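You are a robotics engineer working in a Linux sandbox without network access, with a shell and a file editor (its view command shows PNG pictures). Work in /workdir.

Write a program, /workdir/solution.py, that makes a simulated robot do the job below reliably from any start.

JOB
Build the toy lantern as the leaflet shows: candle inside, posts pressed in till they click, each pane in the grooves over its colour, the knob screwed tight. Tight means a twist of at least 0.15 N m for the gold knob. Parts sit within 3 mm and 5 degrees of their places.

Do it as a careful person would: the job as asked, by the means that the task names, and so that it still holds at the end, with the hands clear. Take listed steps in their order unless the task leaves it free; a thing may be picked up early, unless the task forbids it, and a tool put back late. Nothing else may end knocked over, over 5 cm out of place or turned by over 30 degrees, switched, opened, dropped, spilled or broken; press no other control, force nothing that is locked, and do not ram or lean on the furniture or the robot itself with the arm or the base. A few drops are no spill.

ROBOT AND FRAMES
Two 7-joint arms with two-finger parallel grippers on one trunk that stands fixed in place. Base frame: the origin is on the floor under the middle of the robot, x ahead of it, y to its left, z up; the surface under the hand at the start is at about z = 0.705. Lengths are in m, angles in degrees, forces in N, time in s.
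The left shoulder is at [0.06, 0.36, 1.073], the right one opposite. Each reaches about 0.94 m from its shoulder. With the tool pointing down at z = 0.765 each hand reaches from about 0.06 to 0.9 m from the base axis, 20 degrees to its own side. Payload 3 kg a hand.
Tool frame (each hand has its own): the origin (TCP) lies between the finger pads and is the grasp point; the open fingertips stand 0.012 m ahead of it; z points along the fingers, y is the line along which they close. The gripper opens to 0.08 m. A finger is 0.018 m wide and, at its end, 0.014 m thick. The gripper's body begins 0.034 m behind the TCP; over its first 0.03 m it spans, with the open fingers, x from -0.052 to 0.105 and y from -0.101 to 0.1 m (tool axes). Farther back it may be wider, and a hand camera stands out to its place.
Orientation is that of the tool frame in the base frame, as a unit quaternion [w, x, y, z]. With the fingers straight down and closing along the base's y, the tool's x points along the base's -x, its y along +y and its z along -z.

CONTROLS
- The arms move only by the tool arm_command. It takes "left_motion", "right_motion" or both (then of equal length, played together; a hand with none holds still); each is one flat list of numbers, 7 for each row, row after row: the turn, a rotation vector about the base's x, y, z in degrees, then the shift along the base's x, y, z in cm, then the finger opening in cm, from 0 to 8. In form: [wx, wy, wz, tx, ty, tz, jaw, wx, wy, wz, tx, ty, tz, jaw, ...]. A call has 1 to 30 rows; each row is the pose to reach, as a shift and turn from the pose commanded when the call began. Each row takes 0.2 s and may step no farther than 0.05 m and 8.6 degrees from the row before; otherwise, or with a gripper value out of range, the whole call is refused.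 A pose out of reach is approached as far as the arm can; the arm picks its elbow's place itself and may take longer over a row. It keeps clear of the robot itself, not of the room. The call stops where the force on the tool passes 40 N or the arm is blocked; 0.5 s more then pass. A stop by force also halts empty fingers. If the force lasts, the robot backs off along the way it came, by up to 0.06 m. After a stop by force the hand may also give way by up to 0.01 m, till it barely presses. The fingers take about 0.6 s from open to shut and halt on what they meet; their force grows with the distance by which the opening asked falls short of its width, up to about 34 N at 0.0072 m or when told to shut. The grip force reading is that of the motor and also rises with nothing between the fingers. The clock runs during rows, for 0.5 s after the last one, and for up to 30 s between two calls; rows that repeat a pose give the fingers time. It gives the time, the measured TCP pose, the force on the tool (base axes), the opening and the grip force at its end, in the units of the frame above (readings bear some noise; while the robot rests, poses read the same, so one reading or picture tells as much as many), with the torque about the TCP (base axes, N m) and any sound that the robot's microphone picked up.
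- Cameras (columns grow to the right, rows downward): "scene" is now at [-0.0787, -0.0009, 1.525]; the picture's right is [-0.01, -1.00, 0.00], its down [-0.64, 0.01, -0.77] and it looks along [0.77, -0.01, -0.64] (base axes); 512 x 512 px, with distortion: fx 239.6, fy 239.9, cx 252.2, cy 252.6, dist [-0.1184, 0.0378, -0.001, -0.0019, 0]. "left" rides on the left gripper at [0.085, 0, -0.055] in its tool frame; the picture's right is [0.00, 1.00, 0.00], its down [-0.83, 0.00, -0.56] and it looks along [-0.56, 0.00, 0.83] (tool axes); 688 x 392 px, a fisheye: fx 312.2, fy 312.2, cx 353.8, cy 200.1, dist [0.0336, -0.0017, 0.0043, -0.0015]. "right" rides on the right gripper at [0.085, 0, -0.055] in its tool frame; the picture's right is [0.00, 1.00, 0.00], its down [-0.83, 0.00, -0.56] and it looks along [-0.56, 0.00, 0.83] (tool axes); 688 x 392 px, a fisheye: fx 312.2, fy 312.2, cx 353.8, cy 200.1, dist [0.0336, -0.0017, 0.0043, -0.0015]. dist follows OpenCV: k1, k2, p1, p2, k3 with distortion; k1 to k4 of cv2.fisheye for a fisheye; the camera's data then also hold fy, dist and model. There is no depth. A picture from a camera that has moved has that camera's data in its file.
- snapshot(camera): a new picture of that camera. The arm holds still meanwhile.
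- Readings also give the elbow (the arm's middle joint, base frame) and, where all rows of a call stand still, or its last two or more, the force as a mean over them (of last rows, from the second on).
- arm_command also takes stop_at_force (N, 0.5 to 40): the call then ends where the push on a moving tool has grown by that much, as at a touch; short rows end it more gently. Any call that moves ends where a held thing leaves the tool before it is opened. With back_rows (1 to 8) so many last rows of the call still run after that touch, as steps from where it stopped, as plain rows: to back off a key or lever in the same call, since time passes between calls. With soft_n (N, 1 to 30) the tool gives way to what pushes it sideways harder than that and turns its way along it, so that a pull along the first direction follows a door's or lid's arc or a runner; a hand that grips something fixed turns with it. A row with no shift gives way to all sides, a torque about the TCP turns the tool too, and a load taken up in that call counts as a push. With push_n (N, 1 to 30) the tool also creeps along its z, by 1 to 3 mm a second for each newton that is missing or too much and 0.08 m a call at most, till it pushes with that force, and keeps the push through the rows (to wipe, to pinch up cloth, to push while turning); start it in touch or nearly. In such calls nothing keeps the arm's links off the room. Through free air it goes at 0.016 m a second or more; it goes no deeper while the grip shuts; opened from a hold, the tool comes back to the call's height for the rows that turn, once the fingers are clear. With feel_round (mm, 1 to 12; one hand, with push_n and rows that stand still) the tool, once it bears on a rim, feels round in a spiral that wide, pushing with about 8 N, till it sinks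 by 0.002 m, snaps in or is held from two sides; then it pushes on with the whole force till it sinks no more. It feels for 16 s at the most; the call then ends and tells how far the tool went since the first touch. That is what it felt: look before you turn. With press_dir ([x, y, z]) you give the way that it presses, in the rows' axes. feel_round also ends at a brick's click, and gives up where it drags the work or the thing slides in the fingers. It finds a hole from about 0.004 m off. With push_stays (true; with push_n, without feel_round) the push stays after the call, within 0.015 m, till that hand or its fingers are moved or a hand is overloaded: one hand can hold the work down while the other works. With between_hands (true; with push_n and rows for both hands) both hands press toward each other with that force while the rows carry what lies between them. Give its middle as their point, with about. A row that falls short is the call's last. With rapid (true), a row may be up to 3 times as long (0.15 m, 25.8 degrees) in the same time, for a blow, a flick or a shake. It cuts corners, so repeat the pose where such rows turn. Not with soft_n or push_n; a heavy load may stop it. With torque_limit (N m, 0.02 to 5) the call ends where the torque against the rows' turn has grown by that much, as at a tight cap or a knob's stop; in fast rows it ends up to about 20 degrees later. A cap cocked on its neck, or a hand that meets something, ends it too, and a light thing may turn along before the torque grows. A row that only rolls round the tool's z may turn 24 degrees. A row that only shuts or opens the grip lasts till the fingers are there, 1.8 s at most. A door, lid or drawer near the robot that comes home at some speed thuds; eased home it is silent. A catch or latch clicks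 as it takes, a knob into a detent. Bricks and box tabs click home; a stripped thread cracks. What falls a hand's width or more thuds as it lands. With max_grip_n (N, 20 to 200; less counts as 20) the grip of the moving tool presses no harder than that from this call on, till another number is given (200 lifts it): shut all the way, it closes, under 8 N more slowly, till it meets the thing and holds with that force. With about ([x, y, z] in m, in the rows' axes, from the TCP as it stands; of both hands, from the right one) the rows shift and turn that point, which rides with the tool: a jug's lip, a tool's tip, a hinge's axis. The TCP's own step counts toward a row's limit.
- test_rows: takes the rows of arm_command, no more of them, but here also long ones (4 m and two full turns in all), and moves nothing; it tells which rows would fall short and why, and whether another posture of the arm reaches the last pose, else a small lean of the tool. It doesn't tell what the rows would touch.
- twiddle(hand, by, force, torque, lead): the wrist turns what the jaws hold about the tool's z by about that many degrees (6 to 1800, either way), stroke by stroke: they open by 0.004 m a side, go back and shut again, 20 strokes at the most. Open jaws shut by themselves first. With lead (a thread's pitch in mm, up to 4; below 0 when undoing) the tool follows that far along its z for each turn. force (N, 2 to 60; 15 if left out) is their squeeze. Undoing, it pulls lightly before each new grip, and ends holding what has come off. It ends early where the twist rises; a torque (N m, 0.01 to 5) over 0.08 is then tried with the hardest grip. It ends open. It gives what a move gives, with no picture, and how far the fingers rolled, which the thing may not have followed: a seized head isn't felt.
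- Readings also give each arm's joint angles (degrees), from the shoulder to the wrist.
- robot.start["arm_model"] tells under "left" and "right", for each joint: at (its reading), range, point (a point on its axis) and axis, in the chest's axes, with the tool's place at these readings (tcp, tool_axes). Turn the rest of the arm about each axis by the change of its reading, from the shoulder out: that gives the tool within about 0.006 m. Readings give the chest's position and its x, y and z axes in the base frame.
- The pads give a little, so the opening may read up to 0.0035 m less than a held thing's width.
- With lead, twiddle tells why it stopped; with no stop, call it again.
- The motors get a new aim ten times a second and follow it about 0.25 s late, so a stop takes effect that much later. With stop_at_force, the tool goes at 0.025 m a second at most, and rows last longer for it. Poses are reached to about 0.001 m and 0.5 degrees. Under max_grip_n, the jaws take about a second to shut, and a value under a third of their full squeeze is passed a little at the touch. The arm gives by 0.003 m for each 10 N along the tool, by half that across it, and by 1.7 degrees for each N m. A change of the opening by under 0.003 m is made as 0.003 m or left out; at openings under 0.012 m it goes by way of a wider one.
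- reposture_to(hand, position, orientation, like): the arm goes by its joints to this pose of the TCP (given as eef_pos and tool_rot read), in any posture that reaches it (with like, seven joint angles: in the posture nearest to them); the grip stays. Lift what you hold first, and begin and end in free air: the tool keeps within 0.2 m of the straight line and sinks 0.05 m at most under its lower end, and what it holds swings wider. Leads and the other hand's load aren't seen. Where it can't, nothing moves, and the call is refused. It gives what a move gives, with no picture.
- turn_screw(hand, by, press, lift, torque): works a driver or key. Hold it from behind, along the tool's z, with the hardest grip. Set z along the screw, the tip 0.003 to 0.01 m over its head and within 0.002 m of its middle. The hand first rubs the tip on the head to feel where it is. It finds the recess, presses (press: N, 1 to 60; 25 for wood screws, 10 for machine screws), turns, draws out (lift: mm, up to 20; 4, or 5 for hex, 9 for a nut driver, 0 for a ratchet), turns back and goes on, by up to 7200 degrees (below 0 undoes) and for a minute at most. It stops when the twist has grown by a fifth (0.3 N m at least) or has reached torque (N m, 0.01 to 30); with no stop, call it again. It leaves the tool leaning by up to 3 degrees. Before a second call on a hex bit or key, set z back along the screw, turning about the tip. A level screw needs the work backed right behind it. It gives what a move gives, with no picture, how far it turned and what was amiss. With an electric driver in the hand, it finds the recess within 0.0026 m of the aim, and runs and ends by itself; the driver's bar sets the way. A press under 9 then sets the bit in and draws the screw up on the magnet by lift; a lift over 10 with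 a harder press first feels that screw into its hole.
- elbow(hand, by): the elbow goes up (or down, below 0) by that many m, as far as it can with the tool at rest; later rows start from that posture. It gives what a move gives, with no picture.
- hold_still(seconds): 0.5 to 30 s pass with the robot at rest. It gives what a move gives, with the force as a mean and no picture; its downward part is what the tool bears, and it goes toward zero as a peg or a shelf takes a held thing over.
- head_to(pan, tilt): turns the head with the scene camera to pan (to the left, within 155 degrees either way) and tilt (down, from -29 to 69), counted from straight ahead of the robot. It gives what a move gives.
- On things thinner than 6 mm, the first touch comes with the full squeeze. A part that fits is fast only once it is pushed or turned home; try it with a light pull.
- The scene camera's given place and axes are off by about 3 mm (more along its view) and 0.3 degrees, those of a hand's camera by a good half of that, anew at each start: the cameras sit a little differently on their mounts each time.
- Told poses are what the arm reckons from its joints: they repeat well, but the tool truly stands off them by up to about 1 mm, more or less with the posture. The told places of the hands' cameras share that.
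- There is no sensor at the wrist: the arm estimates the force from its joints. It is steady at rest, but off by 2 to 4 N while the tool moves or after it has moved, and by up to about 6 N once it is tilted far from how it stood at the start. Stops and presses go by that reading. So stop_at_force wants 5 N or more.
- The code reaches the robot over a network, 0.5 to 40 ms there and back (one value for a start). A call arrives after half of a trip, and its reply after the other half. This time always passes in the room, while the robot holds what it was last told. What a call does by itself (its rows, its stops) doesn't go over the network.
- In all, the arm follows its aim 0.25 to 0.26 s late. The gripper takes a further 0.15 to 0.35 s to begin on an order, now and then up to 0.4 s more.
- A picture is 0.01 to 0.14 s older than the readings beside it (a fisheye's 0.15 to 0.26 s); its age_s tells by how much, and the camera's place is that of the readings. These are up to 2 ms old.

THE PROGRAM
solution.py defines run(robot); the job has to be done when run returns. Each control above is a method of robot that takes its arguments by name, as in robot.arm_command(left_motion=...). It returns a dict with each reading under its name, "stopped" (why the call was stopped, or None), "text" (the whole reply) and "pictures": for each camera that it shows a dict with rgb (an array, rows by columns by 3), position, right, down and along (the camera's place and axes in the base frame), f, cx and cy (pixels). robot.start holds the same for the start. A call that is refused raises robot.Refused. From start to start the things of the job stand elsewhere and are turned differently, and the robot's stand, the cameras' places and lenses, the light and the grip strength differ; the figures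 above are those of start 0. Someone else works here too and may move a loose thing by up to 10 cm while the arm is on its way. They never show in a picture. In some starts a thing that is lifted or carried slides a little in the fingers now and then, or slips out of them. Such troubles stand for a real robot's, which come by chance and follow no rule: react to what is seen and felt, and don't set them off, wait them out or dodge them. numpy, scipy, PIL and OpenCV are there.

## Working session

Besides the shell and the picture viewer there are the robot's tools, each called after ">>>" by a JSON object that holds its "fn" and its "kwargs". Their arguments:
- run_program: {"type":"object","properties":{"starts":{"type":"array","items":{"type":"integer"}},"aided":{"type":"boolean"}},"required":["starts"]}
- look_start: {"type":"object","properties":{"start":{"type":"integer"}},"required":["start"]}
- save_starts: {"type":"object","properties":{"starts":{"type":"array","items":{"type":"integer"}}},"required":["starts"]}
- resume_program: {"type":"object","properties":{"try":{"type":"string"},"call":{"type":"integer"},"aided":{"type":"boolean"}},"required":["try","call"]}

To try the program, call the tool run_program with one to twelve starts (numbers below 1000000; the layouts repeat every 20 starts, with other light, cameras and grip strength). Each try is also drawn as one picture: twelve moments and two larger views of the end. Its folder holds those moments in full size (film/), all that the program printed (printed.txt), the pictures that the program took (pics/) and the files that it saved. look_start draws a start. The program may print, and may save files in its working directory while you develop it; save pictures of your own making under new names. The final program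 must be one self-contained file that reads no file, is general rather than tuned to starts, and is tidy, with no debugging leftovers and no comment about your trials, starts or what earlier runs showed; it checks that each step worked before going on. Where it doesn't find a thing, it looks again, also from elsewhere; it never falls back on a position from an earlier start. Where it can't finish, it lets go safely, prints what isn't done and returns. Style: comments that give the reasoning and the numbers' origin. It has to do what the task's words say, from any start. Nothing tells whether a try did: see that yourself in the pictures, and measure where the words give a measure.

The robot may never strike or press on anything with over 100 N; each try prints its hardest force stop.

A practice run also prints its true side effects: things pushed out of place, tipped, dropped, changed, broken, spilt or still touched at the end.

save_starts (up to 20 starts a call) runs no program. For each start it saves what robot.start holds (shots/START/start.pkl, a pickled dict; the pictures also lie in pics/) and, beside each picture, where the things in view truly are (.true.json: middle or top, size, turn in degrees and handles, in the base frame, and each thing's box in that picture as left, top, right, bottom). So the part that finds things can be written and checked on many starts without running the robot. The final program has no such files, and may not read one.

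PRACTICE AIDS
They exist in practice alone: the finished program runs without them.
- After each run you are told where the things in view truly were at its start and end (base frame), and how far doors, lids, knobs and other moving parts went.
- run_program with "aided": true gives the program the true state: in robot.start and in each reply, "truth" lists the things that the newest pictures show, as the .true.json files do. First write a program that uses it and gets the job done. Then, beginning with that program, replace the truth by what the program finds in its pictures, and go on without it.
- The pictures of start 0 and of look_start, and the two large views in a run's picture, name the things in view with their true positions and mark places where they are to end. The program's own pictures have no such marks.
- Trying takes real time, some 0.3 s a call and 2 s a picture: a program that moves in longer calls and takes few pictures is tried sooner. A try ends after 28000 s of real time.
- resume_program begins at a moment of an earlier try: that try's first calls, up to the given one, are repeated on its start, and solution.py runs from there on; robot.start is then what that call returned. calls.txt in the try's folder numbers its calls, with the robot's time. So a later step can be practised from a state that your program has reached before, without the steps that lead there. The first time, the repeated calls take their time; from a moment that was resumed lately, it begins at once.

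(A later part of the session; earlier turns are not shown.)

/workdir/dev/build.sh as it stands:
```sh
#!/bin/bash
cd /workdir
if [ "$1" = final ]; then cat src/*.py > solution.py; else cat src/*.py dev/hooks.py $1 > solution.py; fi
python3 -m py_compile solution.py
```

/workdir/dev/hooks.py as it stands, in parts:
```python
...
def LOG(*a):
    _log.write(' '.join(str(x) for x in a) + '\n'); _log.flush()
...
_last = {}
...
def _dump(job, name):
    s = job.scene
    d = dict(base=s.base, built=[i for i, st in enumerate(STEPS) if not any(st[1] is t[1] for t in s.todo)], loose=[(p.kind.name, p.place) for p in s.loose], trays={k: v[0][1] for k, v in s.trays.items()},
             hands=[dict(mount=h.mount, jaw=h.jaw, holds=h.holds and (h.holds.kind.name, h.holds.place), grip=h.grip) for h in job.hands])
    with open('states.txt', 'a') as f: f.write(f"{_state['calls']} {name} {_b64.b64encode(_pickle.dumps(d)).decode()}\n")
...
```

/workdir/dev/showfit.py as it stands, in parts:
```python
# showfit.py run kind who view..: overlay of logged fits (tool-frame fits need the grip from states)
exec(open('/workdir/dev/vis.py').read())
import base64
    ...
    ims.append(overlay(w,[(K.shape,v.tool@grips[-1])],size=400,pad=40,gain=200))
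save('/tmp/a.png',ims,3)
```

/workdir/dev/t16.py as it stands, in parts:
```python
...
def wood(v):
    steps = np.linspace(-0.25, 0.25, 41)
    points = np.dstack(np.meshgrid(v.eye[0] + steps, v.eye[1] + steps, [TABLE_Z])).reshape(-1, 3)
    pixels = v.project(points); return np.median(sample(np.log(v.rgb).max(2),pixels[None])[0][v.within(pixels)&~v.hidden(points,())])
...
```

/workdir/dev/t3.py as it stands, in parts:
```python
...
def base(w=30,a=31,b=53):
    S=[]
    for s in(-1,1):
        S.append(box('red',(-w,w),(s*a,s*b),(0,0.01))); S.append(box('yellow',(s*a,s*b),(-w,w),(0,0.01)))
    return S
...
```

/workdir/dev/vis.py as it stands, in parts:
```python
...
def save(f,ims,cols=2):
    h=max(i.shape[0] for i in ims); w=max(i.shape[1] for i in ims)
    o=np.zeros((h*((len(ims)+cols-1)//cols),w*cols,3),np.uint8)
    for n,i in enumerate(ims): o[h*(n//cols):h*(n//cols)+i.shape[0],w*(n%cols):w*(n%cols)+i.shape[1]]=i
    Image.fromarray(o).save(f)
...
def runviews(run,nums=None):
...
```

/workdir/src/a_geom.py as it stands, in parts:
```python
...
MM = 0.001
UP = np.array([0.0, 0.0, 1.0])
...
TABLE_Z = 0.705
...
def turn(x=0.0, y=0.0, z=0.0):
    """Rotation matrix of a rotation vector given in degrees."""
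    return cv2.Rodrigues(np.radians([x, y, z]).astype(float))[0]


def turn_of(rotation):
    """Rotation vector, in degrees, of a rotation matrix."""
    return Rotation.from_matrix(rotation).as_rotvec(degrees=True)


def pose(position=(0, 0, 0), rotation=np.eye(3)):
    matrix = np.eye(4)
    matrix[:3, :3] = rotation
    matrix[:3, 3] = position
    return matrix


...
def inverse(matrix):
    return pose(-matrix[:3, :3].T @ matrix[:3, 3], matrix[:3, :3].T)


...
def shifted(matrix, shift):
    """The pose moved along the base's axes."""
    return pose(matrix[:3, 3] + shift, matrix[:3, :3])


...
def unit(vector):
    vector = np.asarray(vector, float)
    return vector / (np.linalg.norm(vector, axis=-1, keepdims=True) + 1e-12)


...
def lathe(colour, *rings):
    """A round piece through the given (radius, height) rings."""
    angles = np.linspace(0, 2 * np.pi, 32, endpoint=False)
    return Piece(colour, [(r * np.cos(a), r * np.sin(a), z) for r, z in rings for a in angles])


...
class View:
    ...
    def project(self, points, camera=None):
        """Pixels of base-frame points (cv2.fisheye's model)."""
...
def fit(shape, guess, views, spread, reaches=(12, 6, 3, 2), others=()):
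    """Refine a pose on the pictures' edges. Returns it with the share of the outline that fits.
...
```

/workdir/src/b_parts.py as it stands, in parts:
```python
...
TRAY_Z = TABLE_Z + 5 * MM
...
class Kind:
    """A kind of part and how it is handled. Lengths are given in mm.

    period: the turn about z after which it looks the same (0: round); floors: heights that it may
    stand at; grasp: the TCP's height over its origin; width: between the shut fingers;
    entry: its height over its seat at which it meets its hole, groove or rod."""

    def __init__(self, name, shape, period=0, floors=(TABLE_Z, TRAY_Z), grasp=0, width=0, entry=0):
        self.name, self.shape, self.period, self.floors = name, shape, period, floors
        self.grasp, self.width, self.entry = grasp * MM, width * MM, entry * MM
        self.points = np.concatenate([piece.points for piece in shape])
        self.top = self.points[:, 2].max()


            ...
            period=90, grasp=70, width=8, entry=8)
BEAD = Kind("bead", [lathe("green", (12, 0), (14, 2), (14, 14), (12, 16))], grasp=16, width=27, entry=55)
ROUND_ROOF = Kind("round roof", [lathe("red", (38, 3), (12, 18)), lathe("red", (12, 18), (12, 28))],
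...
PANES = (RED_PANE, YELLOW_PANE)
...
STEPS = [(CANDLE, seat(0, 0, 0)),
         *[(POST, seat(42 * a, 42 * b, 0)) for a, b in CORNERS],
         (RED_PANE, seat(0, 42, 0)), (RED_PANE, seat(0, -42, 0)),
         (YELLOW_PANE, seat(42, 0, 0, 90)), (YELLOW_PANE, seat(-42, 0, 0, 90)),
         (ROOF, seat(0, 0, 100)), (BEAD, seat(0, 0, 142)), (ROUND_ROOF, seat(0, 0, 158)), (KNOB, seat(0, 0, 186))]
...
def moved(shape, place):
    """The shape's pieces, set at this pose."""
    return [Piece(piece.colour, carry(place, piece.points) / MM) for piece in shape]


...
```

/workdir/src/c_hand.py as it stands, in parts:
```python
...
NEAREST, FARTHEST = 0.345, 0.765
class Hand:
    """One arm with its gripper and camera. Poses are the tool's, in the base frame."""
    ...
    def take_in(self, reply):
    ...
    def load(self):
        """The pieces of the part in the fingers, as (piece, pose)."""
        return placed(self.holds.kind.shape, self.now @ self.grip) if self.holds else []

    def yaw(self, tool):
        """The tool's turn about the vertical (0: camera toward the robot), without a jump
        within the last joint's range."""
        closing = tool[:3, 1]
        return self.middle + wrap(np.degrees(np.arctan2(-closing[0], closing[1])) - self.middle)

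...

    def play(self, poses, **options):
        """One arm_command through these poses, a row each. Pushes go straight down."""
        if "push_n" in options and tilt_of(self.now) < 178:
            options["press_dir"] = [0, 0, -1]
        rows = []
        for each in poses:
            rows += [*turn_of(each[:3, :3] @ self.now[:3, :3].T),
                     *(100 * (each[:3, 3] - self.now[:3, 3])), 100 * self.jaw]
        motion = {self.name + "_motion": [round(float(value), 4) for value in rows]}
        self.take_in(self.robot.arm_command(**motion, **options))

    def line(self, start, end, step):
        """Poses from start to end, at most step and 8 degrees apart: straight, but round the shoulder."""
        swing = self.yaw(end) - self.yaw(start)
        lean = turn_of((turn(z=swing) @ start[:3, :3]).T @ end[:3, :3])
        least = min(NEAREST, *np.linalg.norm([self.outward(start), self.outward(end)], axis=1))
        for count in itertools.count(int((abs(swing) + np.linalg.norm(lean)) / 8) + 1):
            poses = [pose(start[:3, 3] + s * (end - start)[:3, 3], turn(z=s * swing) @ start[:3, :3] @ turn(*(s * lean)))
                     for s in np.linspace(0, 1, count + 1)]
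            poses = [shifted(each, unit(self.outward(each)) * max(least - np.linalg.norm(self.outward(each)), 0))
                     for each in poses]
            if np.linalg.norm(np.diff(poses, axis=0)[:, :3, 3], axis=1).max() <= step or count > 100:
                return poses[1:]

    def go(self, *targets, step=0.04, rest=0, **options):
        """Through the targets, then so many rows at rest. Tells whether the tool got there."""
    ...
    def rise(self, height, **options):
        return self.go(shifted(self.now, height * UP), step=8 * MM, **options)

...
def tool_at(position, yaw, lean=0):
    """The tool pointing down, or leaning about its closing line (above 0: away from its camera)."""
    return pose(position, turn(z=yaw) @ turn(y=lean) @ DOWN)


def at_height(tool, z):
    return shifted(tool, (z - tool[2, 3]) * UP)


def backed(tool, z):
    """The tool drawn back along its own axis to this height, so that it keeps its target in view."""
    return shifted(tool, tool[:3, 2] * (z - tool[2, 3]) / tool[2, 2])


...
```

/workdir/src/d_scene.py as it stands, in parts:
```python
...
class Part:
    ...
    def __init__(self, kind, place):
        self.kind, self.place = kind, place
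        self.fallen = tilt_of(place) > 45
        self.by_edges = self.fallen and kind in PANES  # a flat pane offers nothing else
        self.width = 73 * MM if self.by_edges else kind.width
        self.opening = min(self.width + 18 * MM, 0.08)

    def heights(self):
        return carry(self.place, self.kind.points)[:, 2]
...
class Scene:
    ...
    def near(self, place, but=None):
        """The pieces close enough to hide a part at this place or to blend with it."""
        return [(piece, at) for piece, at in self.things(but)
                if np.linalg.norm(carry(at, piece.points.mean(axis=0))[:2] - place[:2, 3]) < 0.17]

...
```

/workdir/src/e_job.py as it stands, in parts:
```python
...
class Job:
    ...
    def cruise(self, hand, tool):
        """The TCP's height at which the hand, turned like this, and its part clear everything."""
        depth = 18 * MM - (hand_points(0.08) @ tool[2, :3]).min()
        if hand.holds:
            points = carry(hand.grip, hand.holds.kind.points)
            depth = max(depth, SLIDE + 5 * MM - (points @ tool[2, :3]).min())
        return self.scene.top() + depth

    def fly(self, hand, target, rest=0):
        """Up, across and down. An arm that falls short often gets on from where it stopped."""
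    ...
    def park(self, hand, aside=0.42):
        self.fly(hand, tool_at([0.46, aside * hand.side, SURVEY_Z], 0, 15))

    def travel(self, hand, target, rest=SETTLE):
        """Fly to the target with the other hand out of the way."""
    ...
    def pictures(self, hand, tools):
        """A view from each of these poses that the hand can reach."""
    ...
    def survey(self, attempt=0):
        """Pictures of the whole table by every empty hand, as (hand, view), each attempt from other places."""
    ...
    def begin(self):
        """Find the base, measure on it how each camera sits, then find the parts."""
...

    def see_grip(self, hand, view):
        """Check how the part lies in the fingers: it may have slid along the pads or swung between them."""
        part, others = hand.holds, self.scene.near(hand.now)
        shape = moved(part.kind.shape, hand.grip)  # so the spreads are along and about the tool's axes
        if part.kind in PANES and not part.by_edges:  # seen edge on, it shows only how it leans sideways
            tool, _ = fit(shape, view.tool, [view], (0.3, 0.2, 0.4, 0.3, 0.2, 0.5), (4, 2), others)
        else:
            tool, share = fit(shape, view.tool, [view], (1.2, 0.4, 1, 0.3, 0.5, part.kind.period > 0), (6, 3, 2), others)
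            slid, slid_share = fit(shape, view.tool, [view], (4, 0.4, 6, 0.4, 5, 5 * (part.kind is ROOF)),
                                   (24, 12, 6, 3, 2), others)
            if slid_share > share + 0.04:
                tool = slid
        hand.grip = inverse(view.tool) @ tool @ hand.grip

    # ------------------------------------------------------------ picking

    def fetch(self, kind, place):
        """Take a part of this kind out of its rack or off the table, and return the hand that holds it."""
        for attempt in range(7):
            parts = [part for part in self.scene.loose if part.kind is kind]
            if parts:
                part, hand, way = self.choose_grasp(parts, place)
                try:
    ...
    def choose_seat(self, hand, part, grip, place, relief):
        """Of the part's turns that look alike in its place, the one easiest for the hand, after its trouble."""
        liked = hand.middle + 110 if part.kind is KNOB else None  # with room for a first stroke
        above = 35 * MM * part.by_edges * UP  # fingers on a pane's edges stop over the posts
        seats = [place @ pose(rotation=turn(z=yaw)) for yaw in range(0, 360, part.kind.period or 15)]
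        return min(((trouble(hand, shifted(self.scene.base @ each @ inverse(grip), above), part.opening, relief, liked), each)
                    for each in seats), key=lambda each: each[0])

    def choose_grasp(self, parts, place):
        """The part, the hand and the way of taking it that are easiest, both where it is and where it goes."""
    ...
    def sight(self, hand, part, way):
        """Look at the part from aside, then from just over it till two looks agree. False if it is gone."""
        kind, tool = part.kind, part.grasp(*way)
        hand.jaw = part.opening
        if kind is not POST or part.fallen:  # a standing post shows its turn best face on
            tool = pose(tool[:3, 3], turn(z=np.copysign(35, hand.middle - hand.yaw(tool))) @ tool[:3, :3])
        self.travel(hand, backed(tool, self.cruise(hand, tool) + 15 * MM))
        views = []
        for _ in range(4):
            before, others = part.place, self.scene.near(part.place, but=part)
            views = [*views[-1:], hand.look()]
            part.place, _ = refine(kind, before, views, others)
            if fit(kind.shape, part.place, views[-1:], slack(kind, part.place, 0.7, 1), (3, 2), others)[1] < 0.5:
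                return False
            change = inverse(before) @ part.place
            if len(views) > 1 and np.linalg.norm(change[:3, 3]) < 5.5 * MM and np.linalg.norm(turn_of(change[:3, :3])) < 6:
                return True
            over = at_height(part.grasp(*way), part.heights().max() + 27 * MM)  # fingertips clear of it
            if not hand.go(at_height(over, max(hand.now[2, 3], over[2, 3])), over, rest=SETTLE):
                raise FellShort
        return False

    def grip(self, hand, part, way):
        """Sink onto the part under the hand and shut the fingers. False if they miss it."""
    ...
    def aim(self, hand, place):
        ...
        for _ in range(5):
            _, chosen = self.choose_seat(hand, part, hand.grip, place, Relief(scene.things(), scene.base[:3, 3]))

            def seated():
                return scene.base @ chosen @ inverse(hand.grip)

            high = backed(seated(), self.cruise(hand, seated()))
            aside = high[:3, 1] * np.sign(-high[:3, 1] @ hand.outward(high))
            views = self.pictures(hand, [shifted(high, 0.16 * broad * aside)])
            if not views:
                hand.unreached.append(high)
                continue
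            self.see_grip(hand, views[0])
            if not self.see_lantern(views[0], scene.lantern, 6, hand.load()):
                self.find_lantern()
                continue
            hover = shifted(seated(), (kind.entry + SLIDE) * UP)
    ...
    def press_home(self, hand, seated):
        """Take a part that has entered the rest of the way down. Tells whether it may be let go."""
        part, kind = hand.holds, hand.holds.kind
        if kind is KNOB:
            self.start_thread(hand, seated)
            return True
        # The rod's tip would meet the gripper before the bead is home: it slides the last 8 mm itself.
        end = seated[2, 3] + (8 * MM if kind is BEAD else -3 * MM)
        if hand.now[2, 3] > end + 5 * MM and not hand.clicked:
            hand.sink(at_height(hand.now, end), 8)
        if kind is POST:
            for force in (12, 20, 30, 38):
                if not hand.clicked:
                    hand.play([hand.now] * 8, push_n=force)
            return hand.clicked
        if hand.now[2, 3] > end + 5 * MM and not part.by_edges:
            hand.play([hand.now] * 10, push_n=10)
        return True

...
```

```bash
cd /workdir && python3 - <<'EOF'
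import re
p='src/b_parts.py'; s=open(p).read()
s=s.replace('''    entry: its height over its seat at which it meets its hole, groove or rod."""

    def __init__(self, name, shape, period=0, floors=(TABLE_Z, TRAY_Z), grasp=0, width=0, entry=0):
        self.name, self.shape, self.period, self.floors = name, shape, period, floors
        self.grasp, self.width, self.entry = grasp * MM, width * MM, entry * MM
''','''    entry: its height over its seat at which it meets its hole, groove or rod; short: how far over
    its seat it is let go."""

    def __init__(self, name, shape, period=0, floors=(TABLE_Z, TRAY_Z), grasp=0, width=0, entry=0, short=0):
        self.name, self.shape, self.period, self.floors = name, shape, period, floors
        self.grasp, self.width, self.entry, self.short = grasp * MM, width * MM, entry * MM, short * MM
''')
s=s.replace('''BEAD = Kind("bead", [lathe("green", (12, 0), (14, 2), (14, 14), (12, 16))], grasp=16, width=27, entry=55)''',
'''# The rod's tip would meet the gripper before the bead is home: it slides the last 8 mm by itself.
BEAD = Kind("bead", [lathe("green", (12, 0), (14, 2), (14, 14), (12, 16))], grasp=16, width=27, entry=55, short=8)''')
open(p,'w').write(s)

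p='src/c_hand.py'; s=open(p).read()
s=s.replace('''    def play(self, poses, **options):''','''    def eased(self, tool, least=NEAREST, most=FARTHEST):
        """The pose, shifted toward the shoulder or away from it as far as the arm needs."""
        outward = self.outward(tool)
        distance = np.linalg.norm(outward)
        return shifted(tool, unit(outward) * (np.clip(distance, least, most) - distance))

    def play(self, poses, **options):''')
s=s.replace('''            poses = [shifted(each, unit(self.outward(each)) * max(least - np.linalg.norm(self.outward(each)), 0))
                     for each in poses]
''','''            poses = [self.eased(each, least, np.inf) for each in poses]
''')
open(p,'w').write(s)

p='src/d_scene.py'; s=open(p).read()
s=s.replace('''        self.opening = min(self.width + 18 * MM, 0.08)
''','''        self.opening = min(self.width + 18 * MM, 0.08)
        self.short = 35 * MM if self.by_edges else kind.short  # fingers on a pane's edges stop over the posts
''')
open(p,'w').write(s)

p='src/e_job.py'; s=open(p).read()
s=s.replace('''        above = 35 * MM * part.by_edges * UP  # fingers on a pane's edges stop over the posts
''','''        above = part.short * UP
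''')
s=s.replace('''        # The rod's tip would meet the gripper before the bead is home: it slides the last 8 mm itself.
        end = seated[2, 3] + (8 * MM if kind is BEAD else -3 * MM)
''','''        end = seated[2, 3] + (kind.short or -3 * MM)
''')
s=s.replace('''        self.travel(hand, backed(tool, self.cruise(hand, tool) + 15 * MM))''','''        self.travel(hand, hand.eased(backed(tool, self.cruise(hand, tool) + 15 * MM)))''')
s=s.replace('''            views = self.pictures(hand, [shifted(high, 0.16 * broad * aside)])''','''            views = self.pictures(hand, [hand.eased(shifted(high, 0.16 * broad * aside))])''')
old=s[s.index('    def see_grip'):s.index('    # ------------------------------------------------------------ picking')]
new='''    def see_grip(self, hand, view):
        """Check how the part lies in the fingers, held upright: its weight may have drawn it down the pads."""
        part, others = hand.holds, self.scene.near(hand.now)
        frame = pose(view.tool[:3, 3], turn(z=hand.yaw(view.tool)))  # y along the closing line, z up
        shape = moved(part.kind.shape, inverse(frame) @ view.tool @ hand.grip)
        if part.kind in PANES and not part.by_edges:  # seen edge on, it shows only how it leans sideways
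            found, _ = fit(shape, frame, [view], (0.3, 0.2, 0.4, 0.3, 0.2, 0.5), (4, 2), others)
        else:
            spread = np.array([1.2, 0.4, 1, 0.3, 0.5, part.kind.period > 0])
            found, share = fit(shape, frame, [view], spread, (6, 3, 2), others)
            spread += [3, 0, 5, 0, 5, 0] if part.fallen else [0, 0, 5, 0, 0, 0]  # one that lay was carried askew
            slid, slid_share = fit(shape, frame, [view], spread, (24, 12, 6, 3, 2), others)
            if slid_share > share + 0.04:
                found = slid
        hand.grip = inverse(view.tool) @ found @ inverse(frame) @ view.tool @ hand.grip

'''
s=s.replace(old,new)
open(p,'w').write(s)
EOF
cat > dev/e8.py <<'EOF'

# forced drops: each kind is picked, and dropped somewhere on its way; then pictures with truth
import random
def _drop_flight(job, hand, place, rng, late):
    target = job.scene.base @ place @ inverse(hand.grip)
    z = job.cruise(hand, hand.now) + (0.092 if late else 0)
    tool = pose(target[:3, 3], hand.now[:3, :3])
    way = [at_height(hand.now, z), hand.eased(at_height(tool, z))]
    poses = hand.line(hand.now, way[0], 0.04); up = len(poses); poses += hand.line(way[0], way[1], 0.04)
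    k = rng.randrange(0, up + 2) if rng.random() < 0.6 else rng.randrange(0, len(poses))
    poses = poses[:k + 4][:30]
    rows = []
    for i, each in enumerate(poses):
        rows += [*turn_of(each[:3, :3] @ hand.now[:3, :3].T), *(100 * (each[:3, 3] - hand.now[:3, 3])), 100 * min(hand.width + 0.008, 0.08) if i >= k - 1 else 0]
    LOG('DROP at row', k, 'of', up)
    hand.holds = None; hand.jaw = min(hand.width + 0.008, 0.08)
    hand.take_in(hand.robot.arm_command(**{hand.name + '_motion': [round(float(v), 4) for v in rows]}))
def run(robot):
    job = Job(robot); job.begin()
    rng = random.Random(int(abs(job.scene.base[0, 3]) * 1e6))
    for i in (0, 1, 5, 7, 9, 10, 11, 12):
        kind, place = STEPS[i]
        try:
            LOG('PICK', kind.name)
            parts = [p for p in job.scene.loose if p.kind is kind]
            part, hand, way = job.choose_grasp(parts, place)
            if job.sight(hand, part, way) and job.grip(hand, part, way):
                job.scene.loose.remove(part)
                hand.rise(24 * MM)
                _drop_flight(job, hand, place, rng, i > 9)
        except (GiveUp, FellShort, Slipped) as e:
            LOG('FAILED', kind.name, repr(e))
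    truth = {}
    _take = Hand.take_in
    def _t(self, reply):
        truth['last'] = reply.get('truth'); return _take(self, reply)
    Hand.take_in = _t
    _snap = robot.snapshot
    every = []
    _lk2 = Hand.look
    def _l(self):
        v = _lk2(self); self.play([self.now]); every.append((v.number, truth['last'])); return v
    Hand.look = _l
    _dump(job, 'after')
    job.survey(0); job.survey(1)
    _json.dump(every, open('final_truth.json', 'w'))
EOF
dev/build.sh dev/e8.py
```

```text
(no output)
```

>>> {"fn": "run_program", "kwargs": {"starts": [200,202,204,205,208,210], "aided": true}}

```text
start 200: the program ran to its end; ended at 243 s after 161 calls; force stops 0; side effects: none; picture: runs/025_start200/film.png
truly, at the start (base frame, m): lantern base middle [0.659, 0.052, 0.72], turned 100.0 degrees; toy candle middle [0.543, 0.009, 0.729], turned -113.0 degrees; red picture pane middle [0.682, -0.16, 0.759], turned -90.0 degrees; yellow picture pane middle [0.622, -0.16, 0.759], turned -90.0 degrees; yellow picture pane middle [0.502, -0.16, 0.759], turned -90.0 degrees; red picture pane middle [0.562, -0.16, 0.759], turned -90.0 degrees; square lantern roof middle [0.534, -0.302, 0.758], turned -90.0 degrees; green lantern bead middle [0.579, 0.422, 0.718], turned 60.0 degrees; round lantern roof middle [0.655, -0.268, 0.724], turned 95.0 degrees; lantern post middle [0.65, 0.389, 0.774], turned -94.0 degrees; lantern post middle [0.646, 0.329, 0.774], turned -94.0 degrees; lantern post middle [0.642, 0.27, 0.774], turned -94.0 degrees; lantern post middle [0.638, 0.21, 0.774], turned -94.0 degrees; gold knob middle [0.508, 0.363, 0.721], turned 74.0 degrees; tray of lantern posts middle [0.584, 0.304, 0.715], turned -94.0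 degrees; tray of lantern panes middle [0.59, -0.24, 0.716], turned -90.0 degrees
truly, at the end (base frame, m): lantern base middle [0.659, 0.052, 0.72], turned 100.0 degrees; toy candle middle [0.527, 0.098, 0.723], turned -42.0 degrees; red picture pane middle [0.779, -0.156, 0.721], turned -112.0 degrees; yellow picture pane middle [0.612, -0.153, 0.759], turned -90.0 degrees; yellow picture pane middle [0.497, -0.161, 0.759], turned -90.0 degrees; red picture pane middle [0.557, -0.16, 0.759], turned -90.0 degrees; square lantern roof middle [0.529, -0.303, 0.758], turned -89.0 degrees; green lantern bead middle [0.581, 0.431, 0.718], turned 58.0 degrees; round lantern roof middle [0.658, -0.257, 0.724], turned 95.0 degrees; lantern post middle [0.583, 0.392, 0.725], turned -3.0 degrees; lantern post middle [0.646, 0.329, 0.774], turned -94.0 degrees; lantern post middle [0.642, 0.27, 0.774], turned -94.0 degrees; lantern post middle [0.638, 0.21, 0.774], turned -94.0 degrees; gold knob middle [0.508, 0.363, 0.721], turned 74.0 degrees; tray of lantern posts middle [0.584, 0.304, 0.715], turned -94.0 degrees; tray of lantern panes middle [0.586, -0.24, 0.716], turned -90.0 degrees
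truly, parts that move: left birch drawer slides from 0 (shut) to 304 (open) mm: 0 at the start, 0 to 0 on the way, 0 at the end; middle birch drawer slides from 0 (shut) to 304 (open) mm: 0 at the start, 0 to 0 on the way, 0 at the end; top grey drawer slides from 0 (shut) to 296 (open) mm: 0 at the start, 0 to 0 on the way, 0 at the end

start 202: the program ran to its end; ended at 239 s after 157 calls; force stops 0; side effects: none; picture: runs/025_start202/film.png
truly, at the start (base frame, m): lantern base middle [0.573, -0.07, 0.72], turned 92.0 degrees; toy candle middle [0.449, -0.179, 0.729], turned 127.0 degrees; red picture pane middle [0.634, -0.308, 0.759], turned -91.0 degrees; yellow picture pane middle [0.574, -0.307, 0.759], turned -91.0 degrees; yellow picture pane middle [0.454, -0.304, 0.759], turned -91.0 degrees; red picture pane middle [0.514, -0.305, 0.759], turned -91.0 degrees; square lantern roof middle [0.484, -0.447, 0.758], turned -91.0 degrees; green lantern bead middle [0.379, 0.085, 0.713], turned -78.0 degrees; round lantern roof middle [0.623, -0.475, 0.724], turned 40.0 degrees; lantern post middle [0.61, 0.261, 0.774], turned -86.0 degrees; lantern post middle [0.613, 0.202, 0.774], turned -86.0 degrees; lantern post middle [0.617, 0.142, 0.774], turned -86.0 degrees; lantern post middle [0.621, 0.082, 0.774], turned -86.0 degrees; gold knob middle [0.539, 0.251, 0.721], turned -130.0 degrees; tray of lantern panes middle [0.541, -0.386, 0.716], turned -91.0 degrees; blue cylinder block middle [0.758, -0.393, 0.724], turned -73.0 degrees
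truly, at the end (base frame, m): lantern base middle [0.573, -0.07, 0.72], turned 92.0 degrees; toy candle middle [0.541, -0.21, 0.722], turned -70.0 degrees; red picture pane middle [0.486, -0.151, 0.721], turned -97.0 degrees; yellow picture pane middle [0.584, -0.19, 0.718], turned -147.0 degrees; yellow picture pane middle [0.455, -0.304, 0.759], turned -91.0 degrees; red picture pane middle [0.515, -0.305, 0.759], turned -91.0 degrees; square lantern roof middle [0.486, -0.446, 0.758], turned -91.0 degrees; green lantern bead middle [0.386, 0.089, 0.713], turned -77.0 degrees; round lantern roof middle [0.602, -0.302, 0.742], turned 39.0 degrees; lantern post middle [0.56, 0.29, 0.719], turned 110.0 degrees; lantern post middle [0.613, 0.202, 0.774], turned -86.0 degrees; lantern post middle [0.617, 0.142, 0.774], turned -86.0 degrees; lantern post middle [0.621, 0.082, 0.774], turned -86.0 degrees; gold knob middle [0.538, 0.247, 0.721], turned -135.0 degrees; tray of lantern panes middle [0.542, -0.386, 0.716], turned -91.0 degrees; tray of lantern posts middle [0.555, 0.168, 0.715], turned -86.0 degrees
truly, parts that move: left birch drawer slides from 0 (shut) to 304 (open) mm: 0 at the start, 0 to 0 on the way, 0 at the end; top grey drawer slides from 0 (shut) to 296 (open) mm: 0 at the start, 0 to 0 on the way, 0 at the end; middle birch drawer slides from 0 (shut) to 304 (open) mm: 0 at the start, 0 to 0 on the way, 0 at the end

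start 204: the program ran to its end; ended at 229 s after 154 calls; force stops 0; side effects: none; picture: runs/025_start204/film.png
truly, at the start (base frame, m): lantern base middle [0.661, -0.03, 0.72], turned 102.0 degrees; toy candle middle [0.582, 0.346, 0.734], turned -83.0 degrees; red picture pane middle [0.682, -0.26, 0.759], turned -90.0 degrees; yellow picture pane middle [0.622, -0.26, 0.759], turned -90.0 degrees; yellow picture pane middle [0.502, -0.26, 0.759], turned -90.0 degrees; red picture pane middle [0.562, -0.26, 0.759], turned -90.0 degrees; square lantern roof middle [0.534, -0.402, 0.758], turned -90.0 degrees; green lantern bead middle [0.507, 0.451, 0.713], turned 124.0 degrees; round lantern roof middle [0.676, -0.373, 0.724], turned -42.0 degrees; lantern post middle [0.665, 0.315, 0.774], turned -88.0 degrees; lantern post middle [0.667, 0.255, 0.774], turned -88.0 degrees; lantern post middle [0.669, 0.195, 0.774], turned -88.0 degrees; lantern post middle [0.671, 0.135, 0.774], turned -88.0 degrees; gold knob middle [0.462, 0.0, 0.716], turned 81.0 degrees; tray of lantern panes middle [0.59, -0.34, 0.716], turned -90.0 degrees; tray of lantern posts middle [0.608, 0.223, 0.715], turned -88.0 degrees
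truly, at the end (base frame, m): lantern base middle [0.661, -0.03, 0.72], turned 102.0 degrees; toy candle middle [0.605, 0.319, 0.734], turned -82.0 degrees; red picture pane middle [0.789, -0.122, 0.716], turned -85.0 degrees; yellow picture pane middle [0.61, -0.26, 0.759], turned -89.0 degrees; yellow picture pane middle [0.493, -0.26, 0.759], turned -89.0 degrees; red picture pane middle [0.553, -0.259, 0.759], turned -89.0 degrees; square lantern roof middle [0.528, -0.401, 0.758], turned -89.0 degrees; green lantern bead middle [0.54, 0.452, 0.713], turned 124.0 degrees; round lantern roof middle [0.671, -0.373, 0.724], turned -40.0 degrees; lantern post middle [0.567, -0.002, 0.714], turned 8.0 degrees; lantern post middle [0.667, 0.255, 0.774], turned -88.0 degrees; lantern post middle [0.669, 0.195, 0.774], turned -88.0 degrees; lantern post middle [0.671, 0.135, 0.774], turned -88.0 degrees; gold knob middle [0.479, 0.024, 0.716], turned 81.0 degrees; tray of lantern panes middle [0.584, -0.339, 0.716], turned -89.0 degrees; tray of lantern posts middle [0.608, 0.223, 0.715], turned -88.0 degrees
truly, parts that move: top grey drawer slides from 0 (shut) to 296 (open) mm: 0 at the start, 0 to 0 on the way, 0 at the end; middle birch drawer slides from 0 (shut) to 304 (open) mm: 0 at the start, 0 to 0 on the way, 0 at the end; left birch drawer slides from 0 (shut) to 304 (open) mm: 0 at the start, 0 to 0 on the way, 0 at the end

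start 205: the program ran to its end; ended at 229 s after 154 calls; force stops 0; side effects: lantern bead on the floor; picture: runs/025_start205/film.png
truly, at the start (base frame, m): lantern base middle [0.568, -0.129, 0.72], turned -128.0 degrees; toy candle middle [0.39, 0.248, 0.729], turned -144.0 degrees; red picture pane middle [0.632, -0.31, 0.759], turned -90.0 degrees; yellow picture pane middle [0.572, -0.31, 0.759], turned -90.0 degrees; yellow picture pane middle [0.452, -0.31, 0.759], turned -90.0 degrees; red picture pane middle [0.512, -0.31, 0.759], turned -90.0 degrees; square lantern roof middle [0.484, -0.452, 0.758], turned -90.0 degrees; green lantern bead middle [0.434, -0.062, 0.713], turned 51.0 degrees; round lantern roof middle [0.605, -0.415, 0.724], turned 98.0 degrees; lantern post middle [0.615, 0.261, 0.774], turned -91.0 degrees; lantern post middle [0.613, 0.201, 0.774], turned -91.0 degrees; lantern post middle [0.612, 0.141, 0.774], turned -91.0 degrees; lantern post middle [0.61, 0.081, 0.774], turned -91.0 degrees; gold knob middle [0.386, 0.133, 0.716], turned -147.0 degrees; tray of lantern posts middle [0.552, 0.172, 0.715], turned -91.0 degrees; lantern leaflet middle [0.852, 0.08, 0.838], turned -87.0 degrees
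truly, at the end (base frame, m): lantern base middle [0.568, -0.129, 0.72], turned -128.0 degrees; toy candle middle [0.412, 0.004, 0.729], turned -154.0 degrees; red picture pane middle [0.633, -0.308, 0.759], turned -90.0 degrees; yellow picture pane middle [0.572, -0.31, 0.759], turned -90.0 degrees; yellow picture pane middle [0.495, -0.202, 0.726], turned 20.0 degrees; red picture pane middle [0.513, -0.31, 0.759], turned -90.0 degrees; square lantern roof middle [0.421, -0.34, 0.737], turned -88.0 degrees; green lantern bead middle [0.186, 0.26, 0.014], turned -168.0 degrees; round lantern roof middle [0.607, -0.416, 0.724], turned 98.0 degrees; lantern post middle [0.572, 0.334, 0.725], turned 165.0 degrees; lantern post middle [0.613, 0.201, 0.774], turned -91.0 degrees; lantern post middle [0.612, 0.141, 0.774], turned -91.0 degrees; lantern post middle [0.61, 0.081, 0.774], turned -91.0 degrees; gold knob middle [0.564, 0.075, 0.721], turned -146.0 degrees; tray of lantern panes middle [0.54, -0.39, 0.716], turned -90.0 degrees; tray of lantern posts middle [0.552, 0.172, 0.715], turned -91.0 degrees
truly, parts that move: left birch drawer slides from 0 (shut) to 304 (open) mm: 0 at the start, 0 to 0 on the way, 0 at the end; top grey drawer slides from 0 (shut) to 296 (open) mm: 0 at the start, 0 to 0 on the way, 0 at the end; middle birch drawer slides from 0 (shut) to 304 (open) mm: 0 at the start, 0 to 0 on the way, 0 at the end

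start 208: the program ran to its end; ended at 227 s after 151 calls; force stops 0; side effects: none; picture: runs/025_start208/film.png
truly, at the start (base frame, m): lantern base middle [0.603, -0.046, 0.72], turned 29.0 degrees; toy candle middle [0.513, 0.317, 0.734], turned 29.0 degrees; red picture pane middle [0.632, -0.26, 0.759], turned -90.0 degrees; yellow picture pane middle [0.572, -0.26, 0.759], turned -90.0 degrees; yellow picture pane middle [0.452, -0.26, 0.759], turned -90.0 degrees; red picture pane middle [0.512, -0.26, 0.759], turned -90.0 degrees; square lantern roof middle [0.484, -0.402, 0.758], turned -90.0 degrees; green lantern bead middle [0.451, -0.047, 0.713], turned -166.0 degrees; round lantern roof middle [0.62, -0.395, 0.724], turned -90.0 degrees; lantern post middle [0.605, 0.33, 0.774], turned -90.0 degrees; lantern post middle [0.605, 0.27, 0.774], turned -90.0 degrees; lantern post middle [0.605, 0.21, 0.774], turned -90.0 degrees; lantern post middle [0.605, 0.15, 0.774], turned -90.0 degrees; gold knob middle [0.55, 0.42, 0.716], turned 53.0 degrees; tray of lantern posts middle [0.545, 0.24, 0.715], turned -90.0 degrees; lantern leaflet middle [0.819, 0.142, 0.838], turned -90.0 degrees
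truly, at the end (base frame, m): lantern base middle [0.603, -0.046, 0.72], turned 29.0 degrees; toy candle middle [0.538, 0.315, 0.734], turned 25.0 degrees; red picture pane middle [0.604, -0.184, 0.734], turned 175.0 degrees; yellow picture pane middle [0.567, -0.262, 0.759], turned -90.0 degrees; yellow picture pane middle [0.449, -0.289, 0.73], turned 11.0 degrees; red picture pane middle [0.51, -0.261, 0.759], turned -90.0 degrees; square lantern roof middle [0.569, -0.11, 0.778], turned -85.0 degrees; green lantern bead middle [0.433, -0.124, 0.713], turned -166.0 degrees; round lantern roof middle [0.618, -0.395, 0.724], turned -98.0 degrees; lantern post middle [0.618, -0.15, 0.714], turned 122.0 degrees; lantern post middle [0.605, 0.27, 0.774], turned -90.0 degrees; lantern post middle [0.605, 0.21, 0.774], turned -90.0 degrees; lantern post middle [0.605, 0.15, 0.774], turned -90.0 degrees; gold knob middle [0.568, 0.274, 0.721], turned 53.0 degrees; tray of lantern panes middle [0.54, -0.342, 0.716], turned -90.0 degrees; tray of lantern posts middle [0.545, 0.24, 0.715], turned -90.0 degrees
truly, parts that move: left birch drawer slides from 0 (shut) to 304 (open) mm: 0 at the start, 0 to 0 on the way, 0 at the end; top grey drawer slides from 0 (shut) to 296 (open) mm: 0 at the start, 0 to 0 on the way, 0 at the end; middle birch drawer slides from 0 (shut) to 304 (open) mm: 0 at the start, 0 to 0 on the way, 0 at the end

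start 210: the program ran to its end; ended at 235 s after 156 calls; force stops 0; side effects: none; picture: runs/025_start210/film.png
truly, at the start (base frame, m): lantern base middle [0.648, 0.028, 0.72], turned -163.0 degrees; toy candle middle [0.526, 0.502, 0.729], turned -174.0 degrees; red picture pane middle [0.682, -0.21, 0.759], turned -90.0 degrees; yellow picture pane middle [0.622, -0.21, 0.759], turned -90.0 degrees; yellow picture pane middle [0.502, -0.21, 0.759], turned -90.0 degrees; red picture pane middle [0.562, -0.21, 0.759], turned -90.0 degrees; square lantern roof middle [0.534, -0.352, 0.758], turned -90.0 degrees; green lantern bead middle [0.591, 0.488, 0.713], turned 19.0 degrees; round lantern roof middle [0.677, -0.337, 0.724], turned -49.0 degrees; lantern post middle [0.646, 0.376, 0.774], turned -88.0 degrees; lantern post middle [0.648, 0.316, 0.774], turned -88.0 degrees; lantern post middle [0.65, 0.256, 0.774], turned -88.0 degrees; lantern post middle [0.652, 0.196, 0.774], turned -88.0 degrees; gold knob middle [0.48, 0.363, 0.721], turned -130.0 degrees; tray of lantern panes middle [0.59, -0.29, 0.716], turned -90.0 degrees; tray of lantern posts middle [0.589, 0.284, 0.715], turned -88.0 degrees
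truly, at the end (base frame, m): lantern base middle [0.648, 0.028, 0.72], turned -163.0 degrees; toy candle middle [0.542, 0.273, 0.728], turned 107.0 degrees; red picture pane middle [0.683, -0.209, 0.759], turned -90.0 degrees; yellow picture pane middle [0.617, -0.213, 0.759], turned -90.0 degrees; yellow picture pane middle [0.502, -0.21, 0.759], turned -90.0 degrees; red picture pane middle [0.562, -0.21, 0.759], turned -90.0 degrees; square lantern roof middle [0.535, -0.352, 0.758], turned -90.0 degrees; green lantern bead middle [0.646, 0.074, 0.737], turned 18.0 degrees; round lantern roof middle [0.679, -0.338, 0.724], turned -49.0 degrees; lantern post middle [0.574, 0.36, 0.725], turned 3.0 degrees; lantern post middle [0.648, 0.316, 0.774], turned -88.0 degrees; lantern post middle [0.65, 0.256, 0.774], turned -88.0 degrees; lantern post middle [0.652, 0.196, 0.774], turned -88.0 degrees; gold knob middle [0.577, 0.167, 0.721], turned -130.0 degrees; tray of lantern posts middle [0.589, 0.284, 0.715], turned -88.0 degrees; tray of lantern panes middle [0.59, -0.29, 0.716], turned -90.0 degrees
truly, parts that move: left birch drawer slides from 0 (shut) to 304 (open) mm: 0 at the start, 0 to 0 on the way, 0 at the end; top grey drawer slides from 0 (shut) to 296 (open) mm: 0 at the start, 0 to 0 on the way, 0 at the end; middle birch drawer slides from 0 (shut) to 304 (open) mm: 0 at the start, 0 to 0 on the way, 0 at the end
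```

```bash
cd /workdir
python3 - <<'EOF'
import json,glob
for d in sorted(glob.glob('/workdir/runs/025_*')):
    E=json.load(open(d+'/final_truth.json'))
    seen={}
    for n,t in E:
        for o in t or []:
            seen[(o['name'],tuple(round(c,2) for c in o.get('centre',[0])))]=o
    print(d[-3:],[n for n,_ in E][:1], [l.split()[3] for l in open(d+'/log.txt') if l.startswith('DROP')])
    for k,o in seen.items():
        if o.get('tilt',0)>1: print('   ',o['name'],o['centre'],o['yaw'],o['tilt'])
print(o)
EOF
```

```text
200 [34] ['4', '0', '4', '3', '1', '2', '6']
    toy candle [0.527, 0.098, 0.723] -42.0 91
    red picture pane [0.779, -0.156, 0.721] -112.0 90
    yellow picture pane [0.612, -0.153, 0.759] -90.0 4
    yellow picture pane [0.497, -0.161, 0.759] -90.0 3
    red picture pane [0.557, -0.16, 0.759] -90.0 2
    lantern post [0.583, 0.392, 0.725] -3.0 97
    glockenspiel mallet [0.712, -0.52, 0.713] -90.0 2
202 [32] ['3', '0', '9', '5', '2', '3', '10']
    toy candle [0.541, -0.21, 0.722] -70.0 91
    red picture pane [0.486, -0.151, 0.721] -97.0 90
    yellow picture pane [0.584, -0.19, 0.718] -147.0 90
    yellow picture pane [0.455, -0.304, 0.759] -91.0 2
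    red picture pane [0.515, -0.305, 0.759] -91.0 2
    lantern post [0.56, 0.29, 0.719] 110.0 90
204 [31] ['5', '10', '8', '3', '1', '2', '4', '3']
    red picture pane [0.789, -0.122, 0.716] -85.0 82
    yellow picture pane [0.61, -0.26, 0.759] -89.0 4
    lantern post [0.567, -0.002, 0.714] 8.0 90
205 [31] ['13', '5', '0', '1', '7', '9', '0', '7']
    red picture pane [0.633, -0.308, 0.759] -90.0 4
    yellow picture pane [0.572, -0.31, 0.759] -90.0 3
    yellow picture pane [0.495, -0.202, 0.726] 20.0 87
    red picture pane [0.513, -0.31, 0.759] -90.0 4
    square lantern roof [0.421, -0.34, 0.737] -88.0 127
    green lantern bead [0.186, 0.26, 0.014] -168.0 90
    lantern post [0.572, 0.334, 0.725] 165.0 77
208 [32] ['2', '14', '2', '4', '12', '1', '9']
    red picture pane [0.604, -0.184, 0.734] 175.0 117
    yellow picture pane [0.567, -0.262, 0.759] -90.0 4
    yellow picture pane [0.449, -0.289, 0.73] 11.0 90
    square lantern roof [0.569, -0.11, 0.778] -85.0 9
    lantern post [0.618, -0.15, 0.714] 122.0 90
210 [31] ['12', '0', '3', '4', '1', '16', '1', '11']
    toy candle [0.542, 0.273, 0.728] 107.0 91
    red picture pane [0.683, -0.209, 0.759] -90.0 4
    yellow picture pane [0.617, -0.213, 0.759] -90.0 4
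    yellow picture pane [0.502, -0.21, 0.759] -90.0 2
    red picture pane [0.562, -0.21, 0.759] -90.0 2
    lantern post [0.574, 0.36, 0.725] 3.0 97
    glockenspiel mallet [0.712, -0.57, 0.713] -90.0 2
{'name': 'glockenspiel mallet', 'centre': [0.712, -0.57, 0.713], 'size': [0.2, 0.024, 0.024], 'yaw': -90.0, 'tilt': 2, 'foot_top_z': [0.697, 0.729]}
```

```bash
cd /workdir && python3 - <<'EOF'
exec(open('dev/vis.py').read())
ims=[]
for d in sorted(glob.glob('/workdir/runs/025_*')):
    E=json.load(open(d+'/final_truth.json')); ns=[n for n,_ in E]
    V=runviews(d,ns)
    seen={}
    for n,t in E:
        for o in t or []:
            if o.get('tilt',0)>1 and o['centre'][2]>.6: seen[(o['name'],tuple(round(c,2) for c in o['centre']))]=o
    for o in seen.values():
        c=np.array(o['centre'])
        v=min(V.values(),key=lambda v:np.linalg.norm(v.project(c)-[344,150]))
        x,y=v.project(c).astype(int)
        im=np.clip(v.rgb**0.8*150,0,255).astype(np.uint8)
        im=cv2.copyMakeBorder(im,80,80,80,80,0)[y:y+160,x:x+160][::-1,::-1]
        im=cv2.resize(im,None,fx=1.7,fy=1.7,interpolation=cv2.INTER_CUBIC)
        cv2.putText(im,f"{d[-3:]} {o['name'][:10]} {o['tilt']}",(2,14),0,.5,(255,255,255),1)
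        ims.append(im)
save('/tmp/a.png',ims,6)
EOF
```

```text
(no output)
```

View /tmp/a.png

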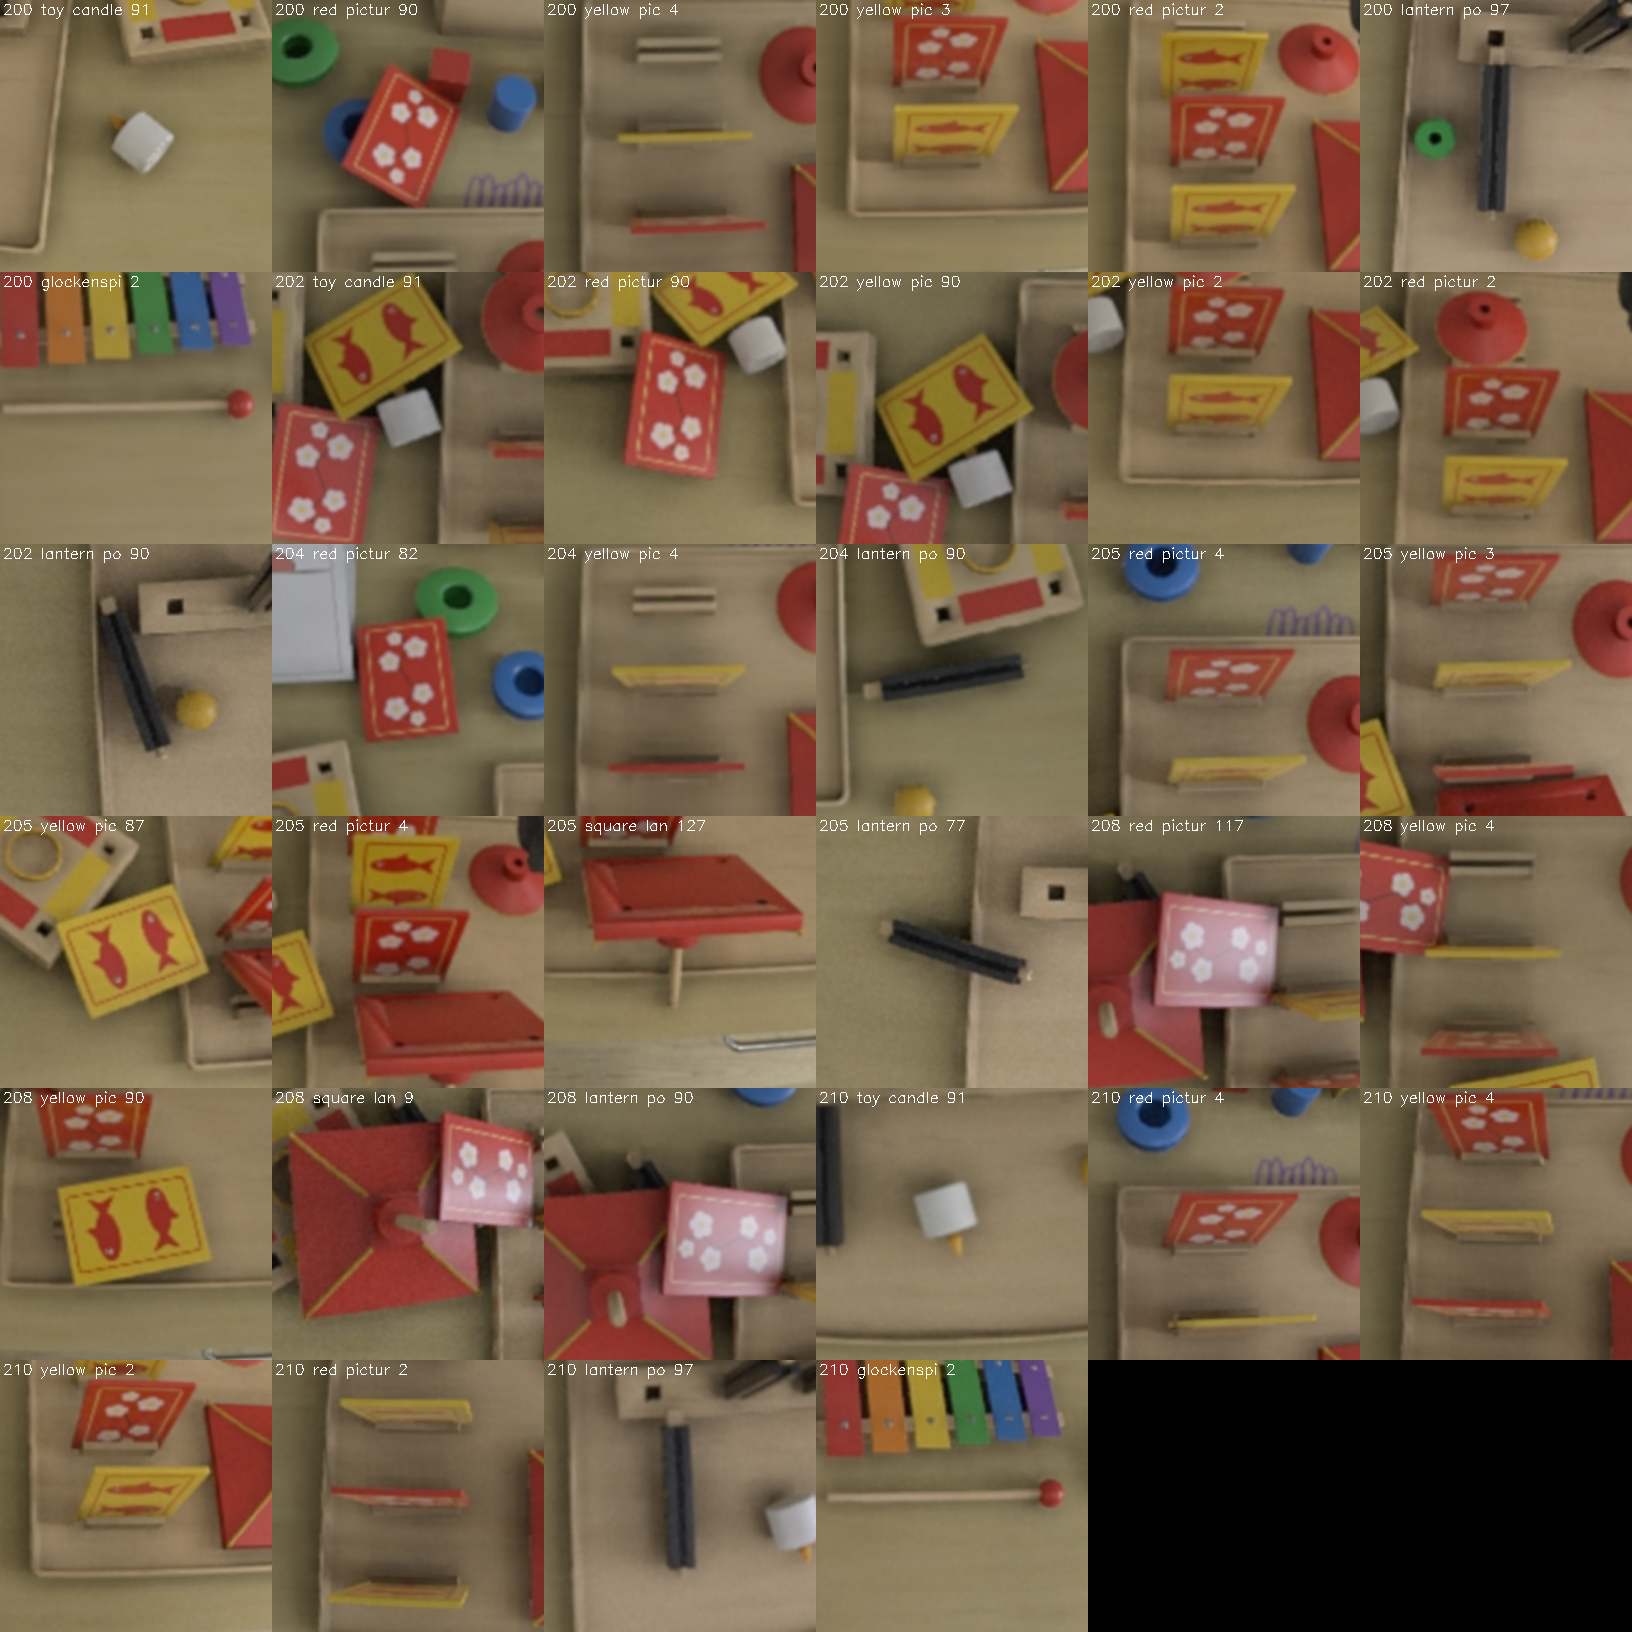

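```bash
cd /workdir
cat > dev/e9.py <<'EOF'

def run(robot):
    job = Job(robot)
    for giver in job.hands:
        taker = job.hands[giver is job.hands[0]]
        job.park(taker); job.park(giver)
        for x, z in ((0.5, 1.0), (0.42, 1.0), (0.58, 1.0)):
            for yaw in (-90, -120):
                job.fly(giver, tool_at([x, 0.05 * giver.side, z], yaw * giver.side))
                out = []
                for lean in (60, 75, 90, 105, 120):
                    ok = giver.go(tool_at([x, 0, z], yaw * giver.side, -lean))
                    r = _last[giver.name]
                    out.append((lean, ok, [round(a) for a in r[giver.name + '_joint angles']]))
                    if not ok: break
                LOG('RES', giver.name, x, z, yaw, out)
                giver.go(tool_at([x, 0, z], yaw * giver.side, 0))
    LOG(robot.start['arm_model']['left'])
EOF
dev/build.sh dev/e9.py
```

```text
(no output)
```

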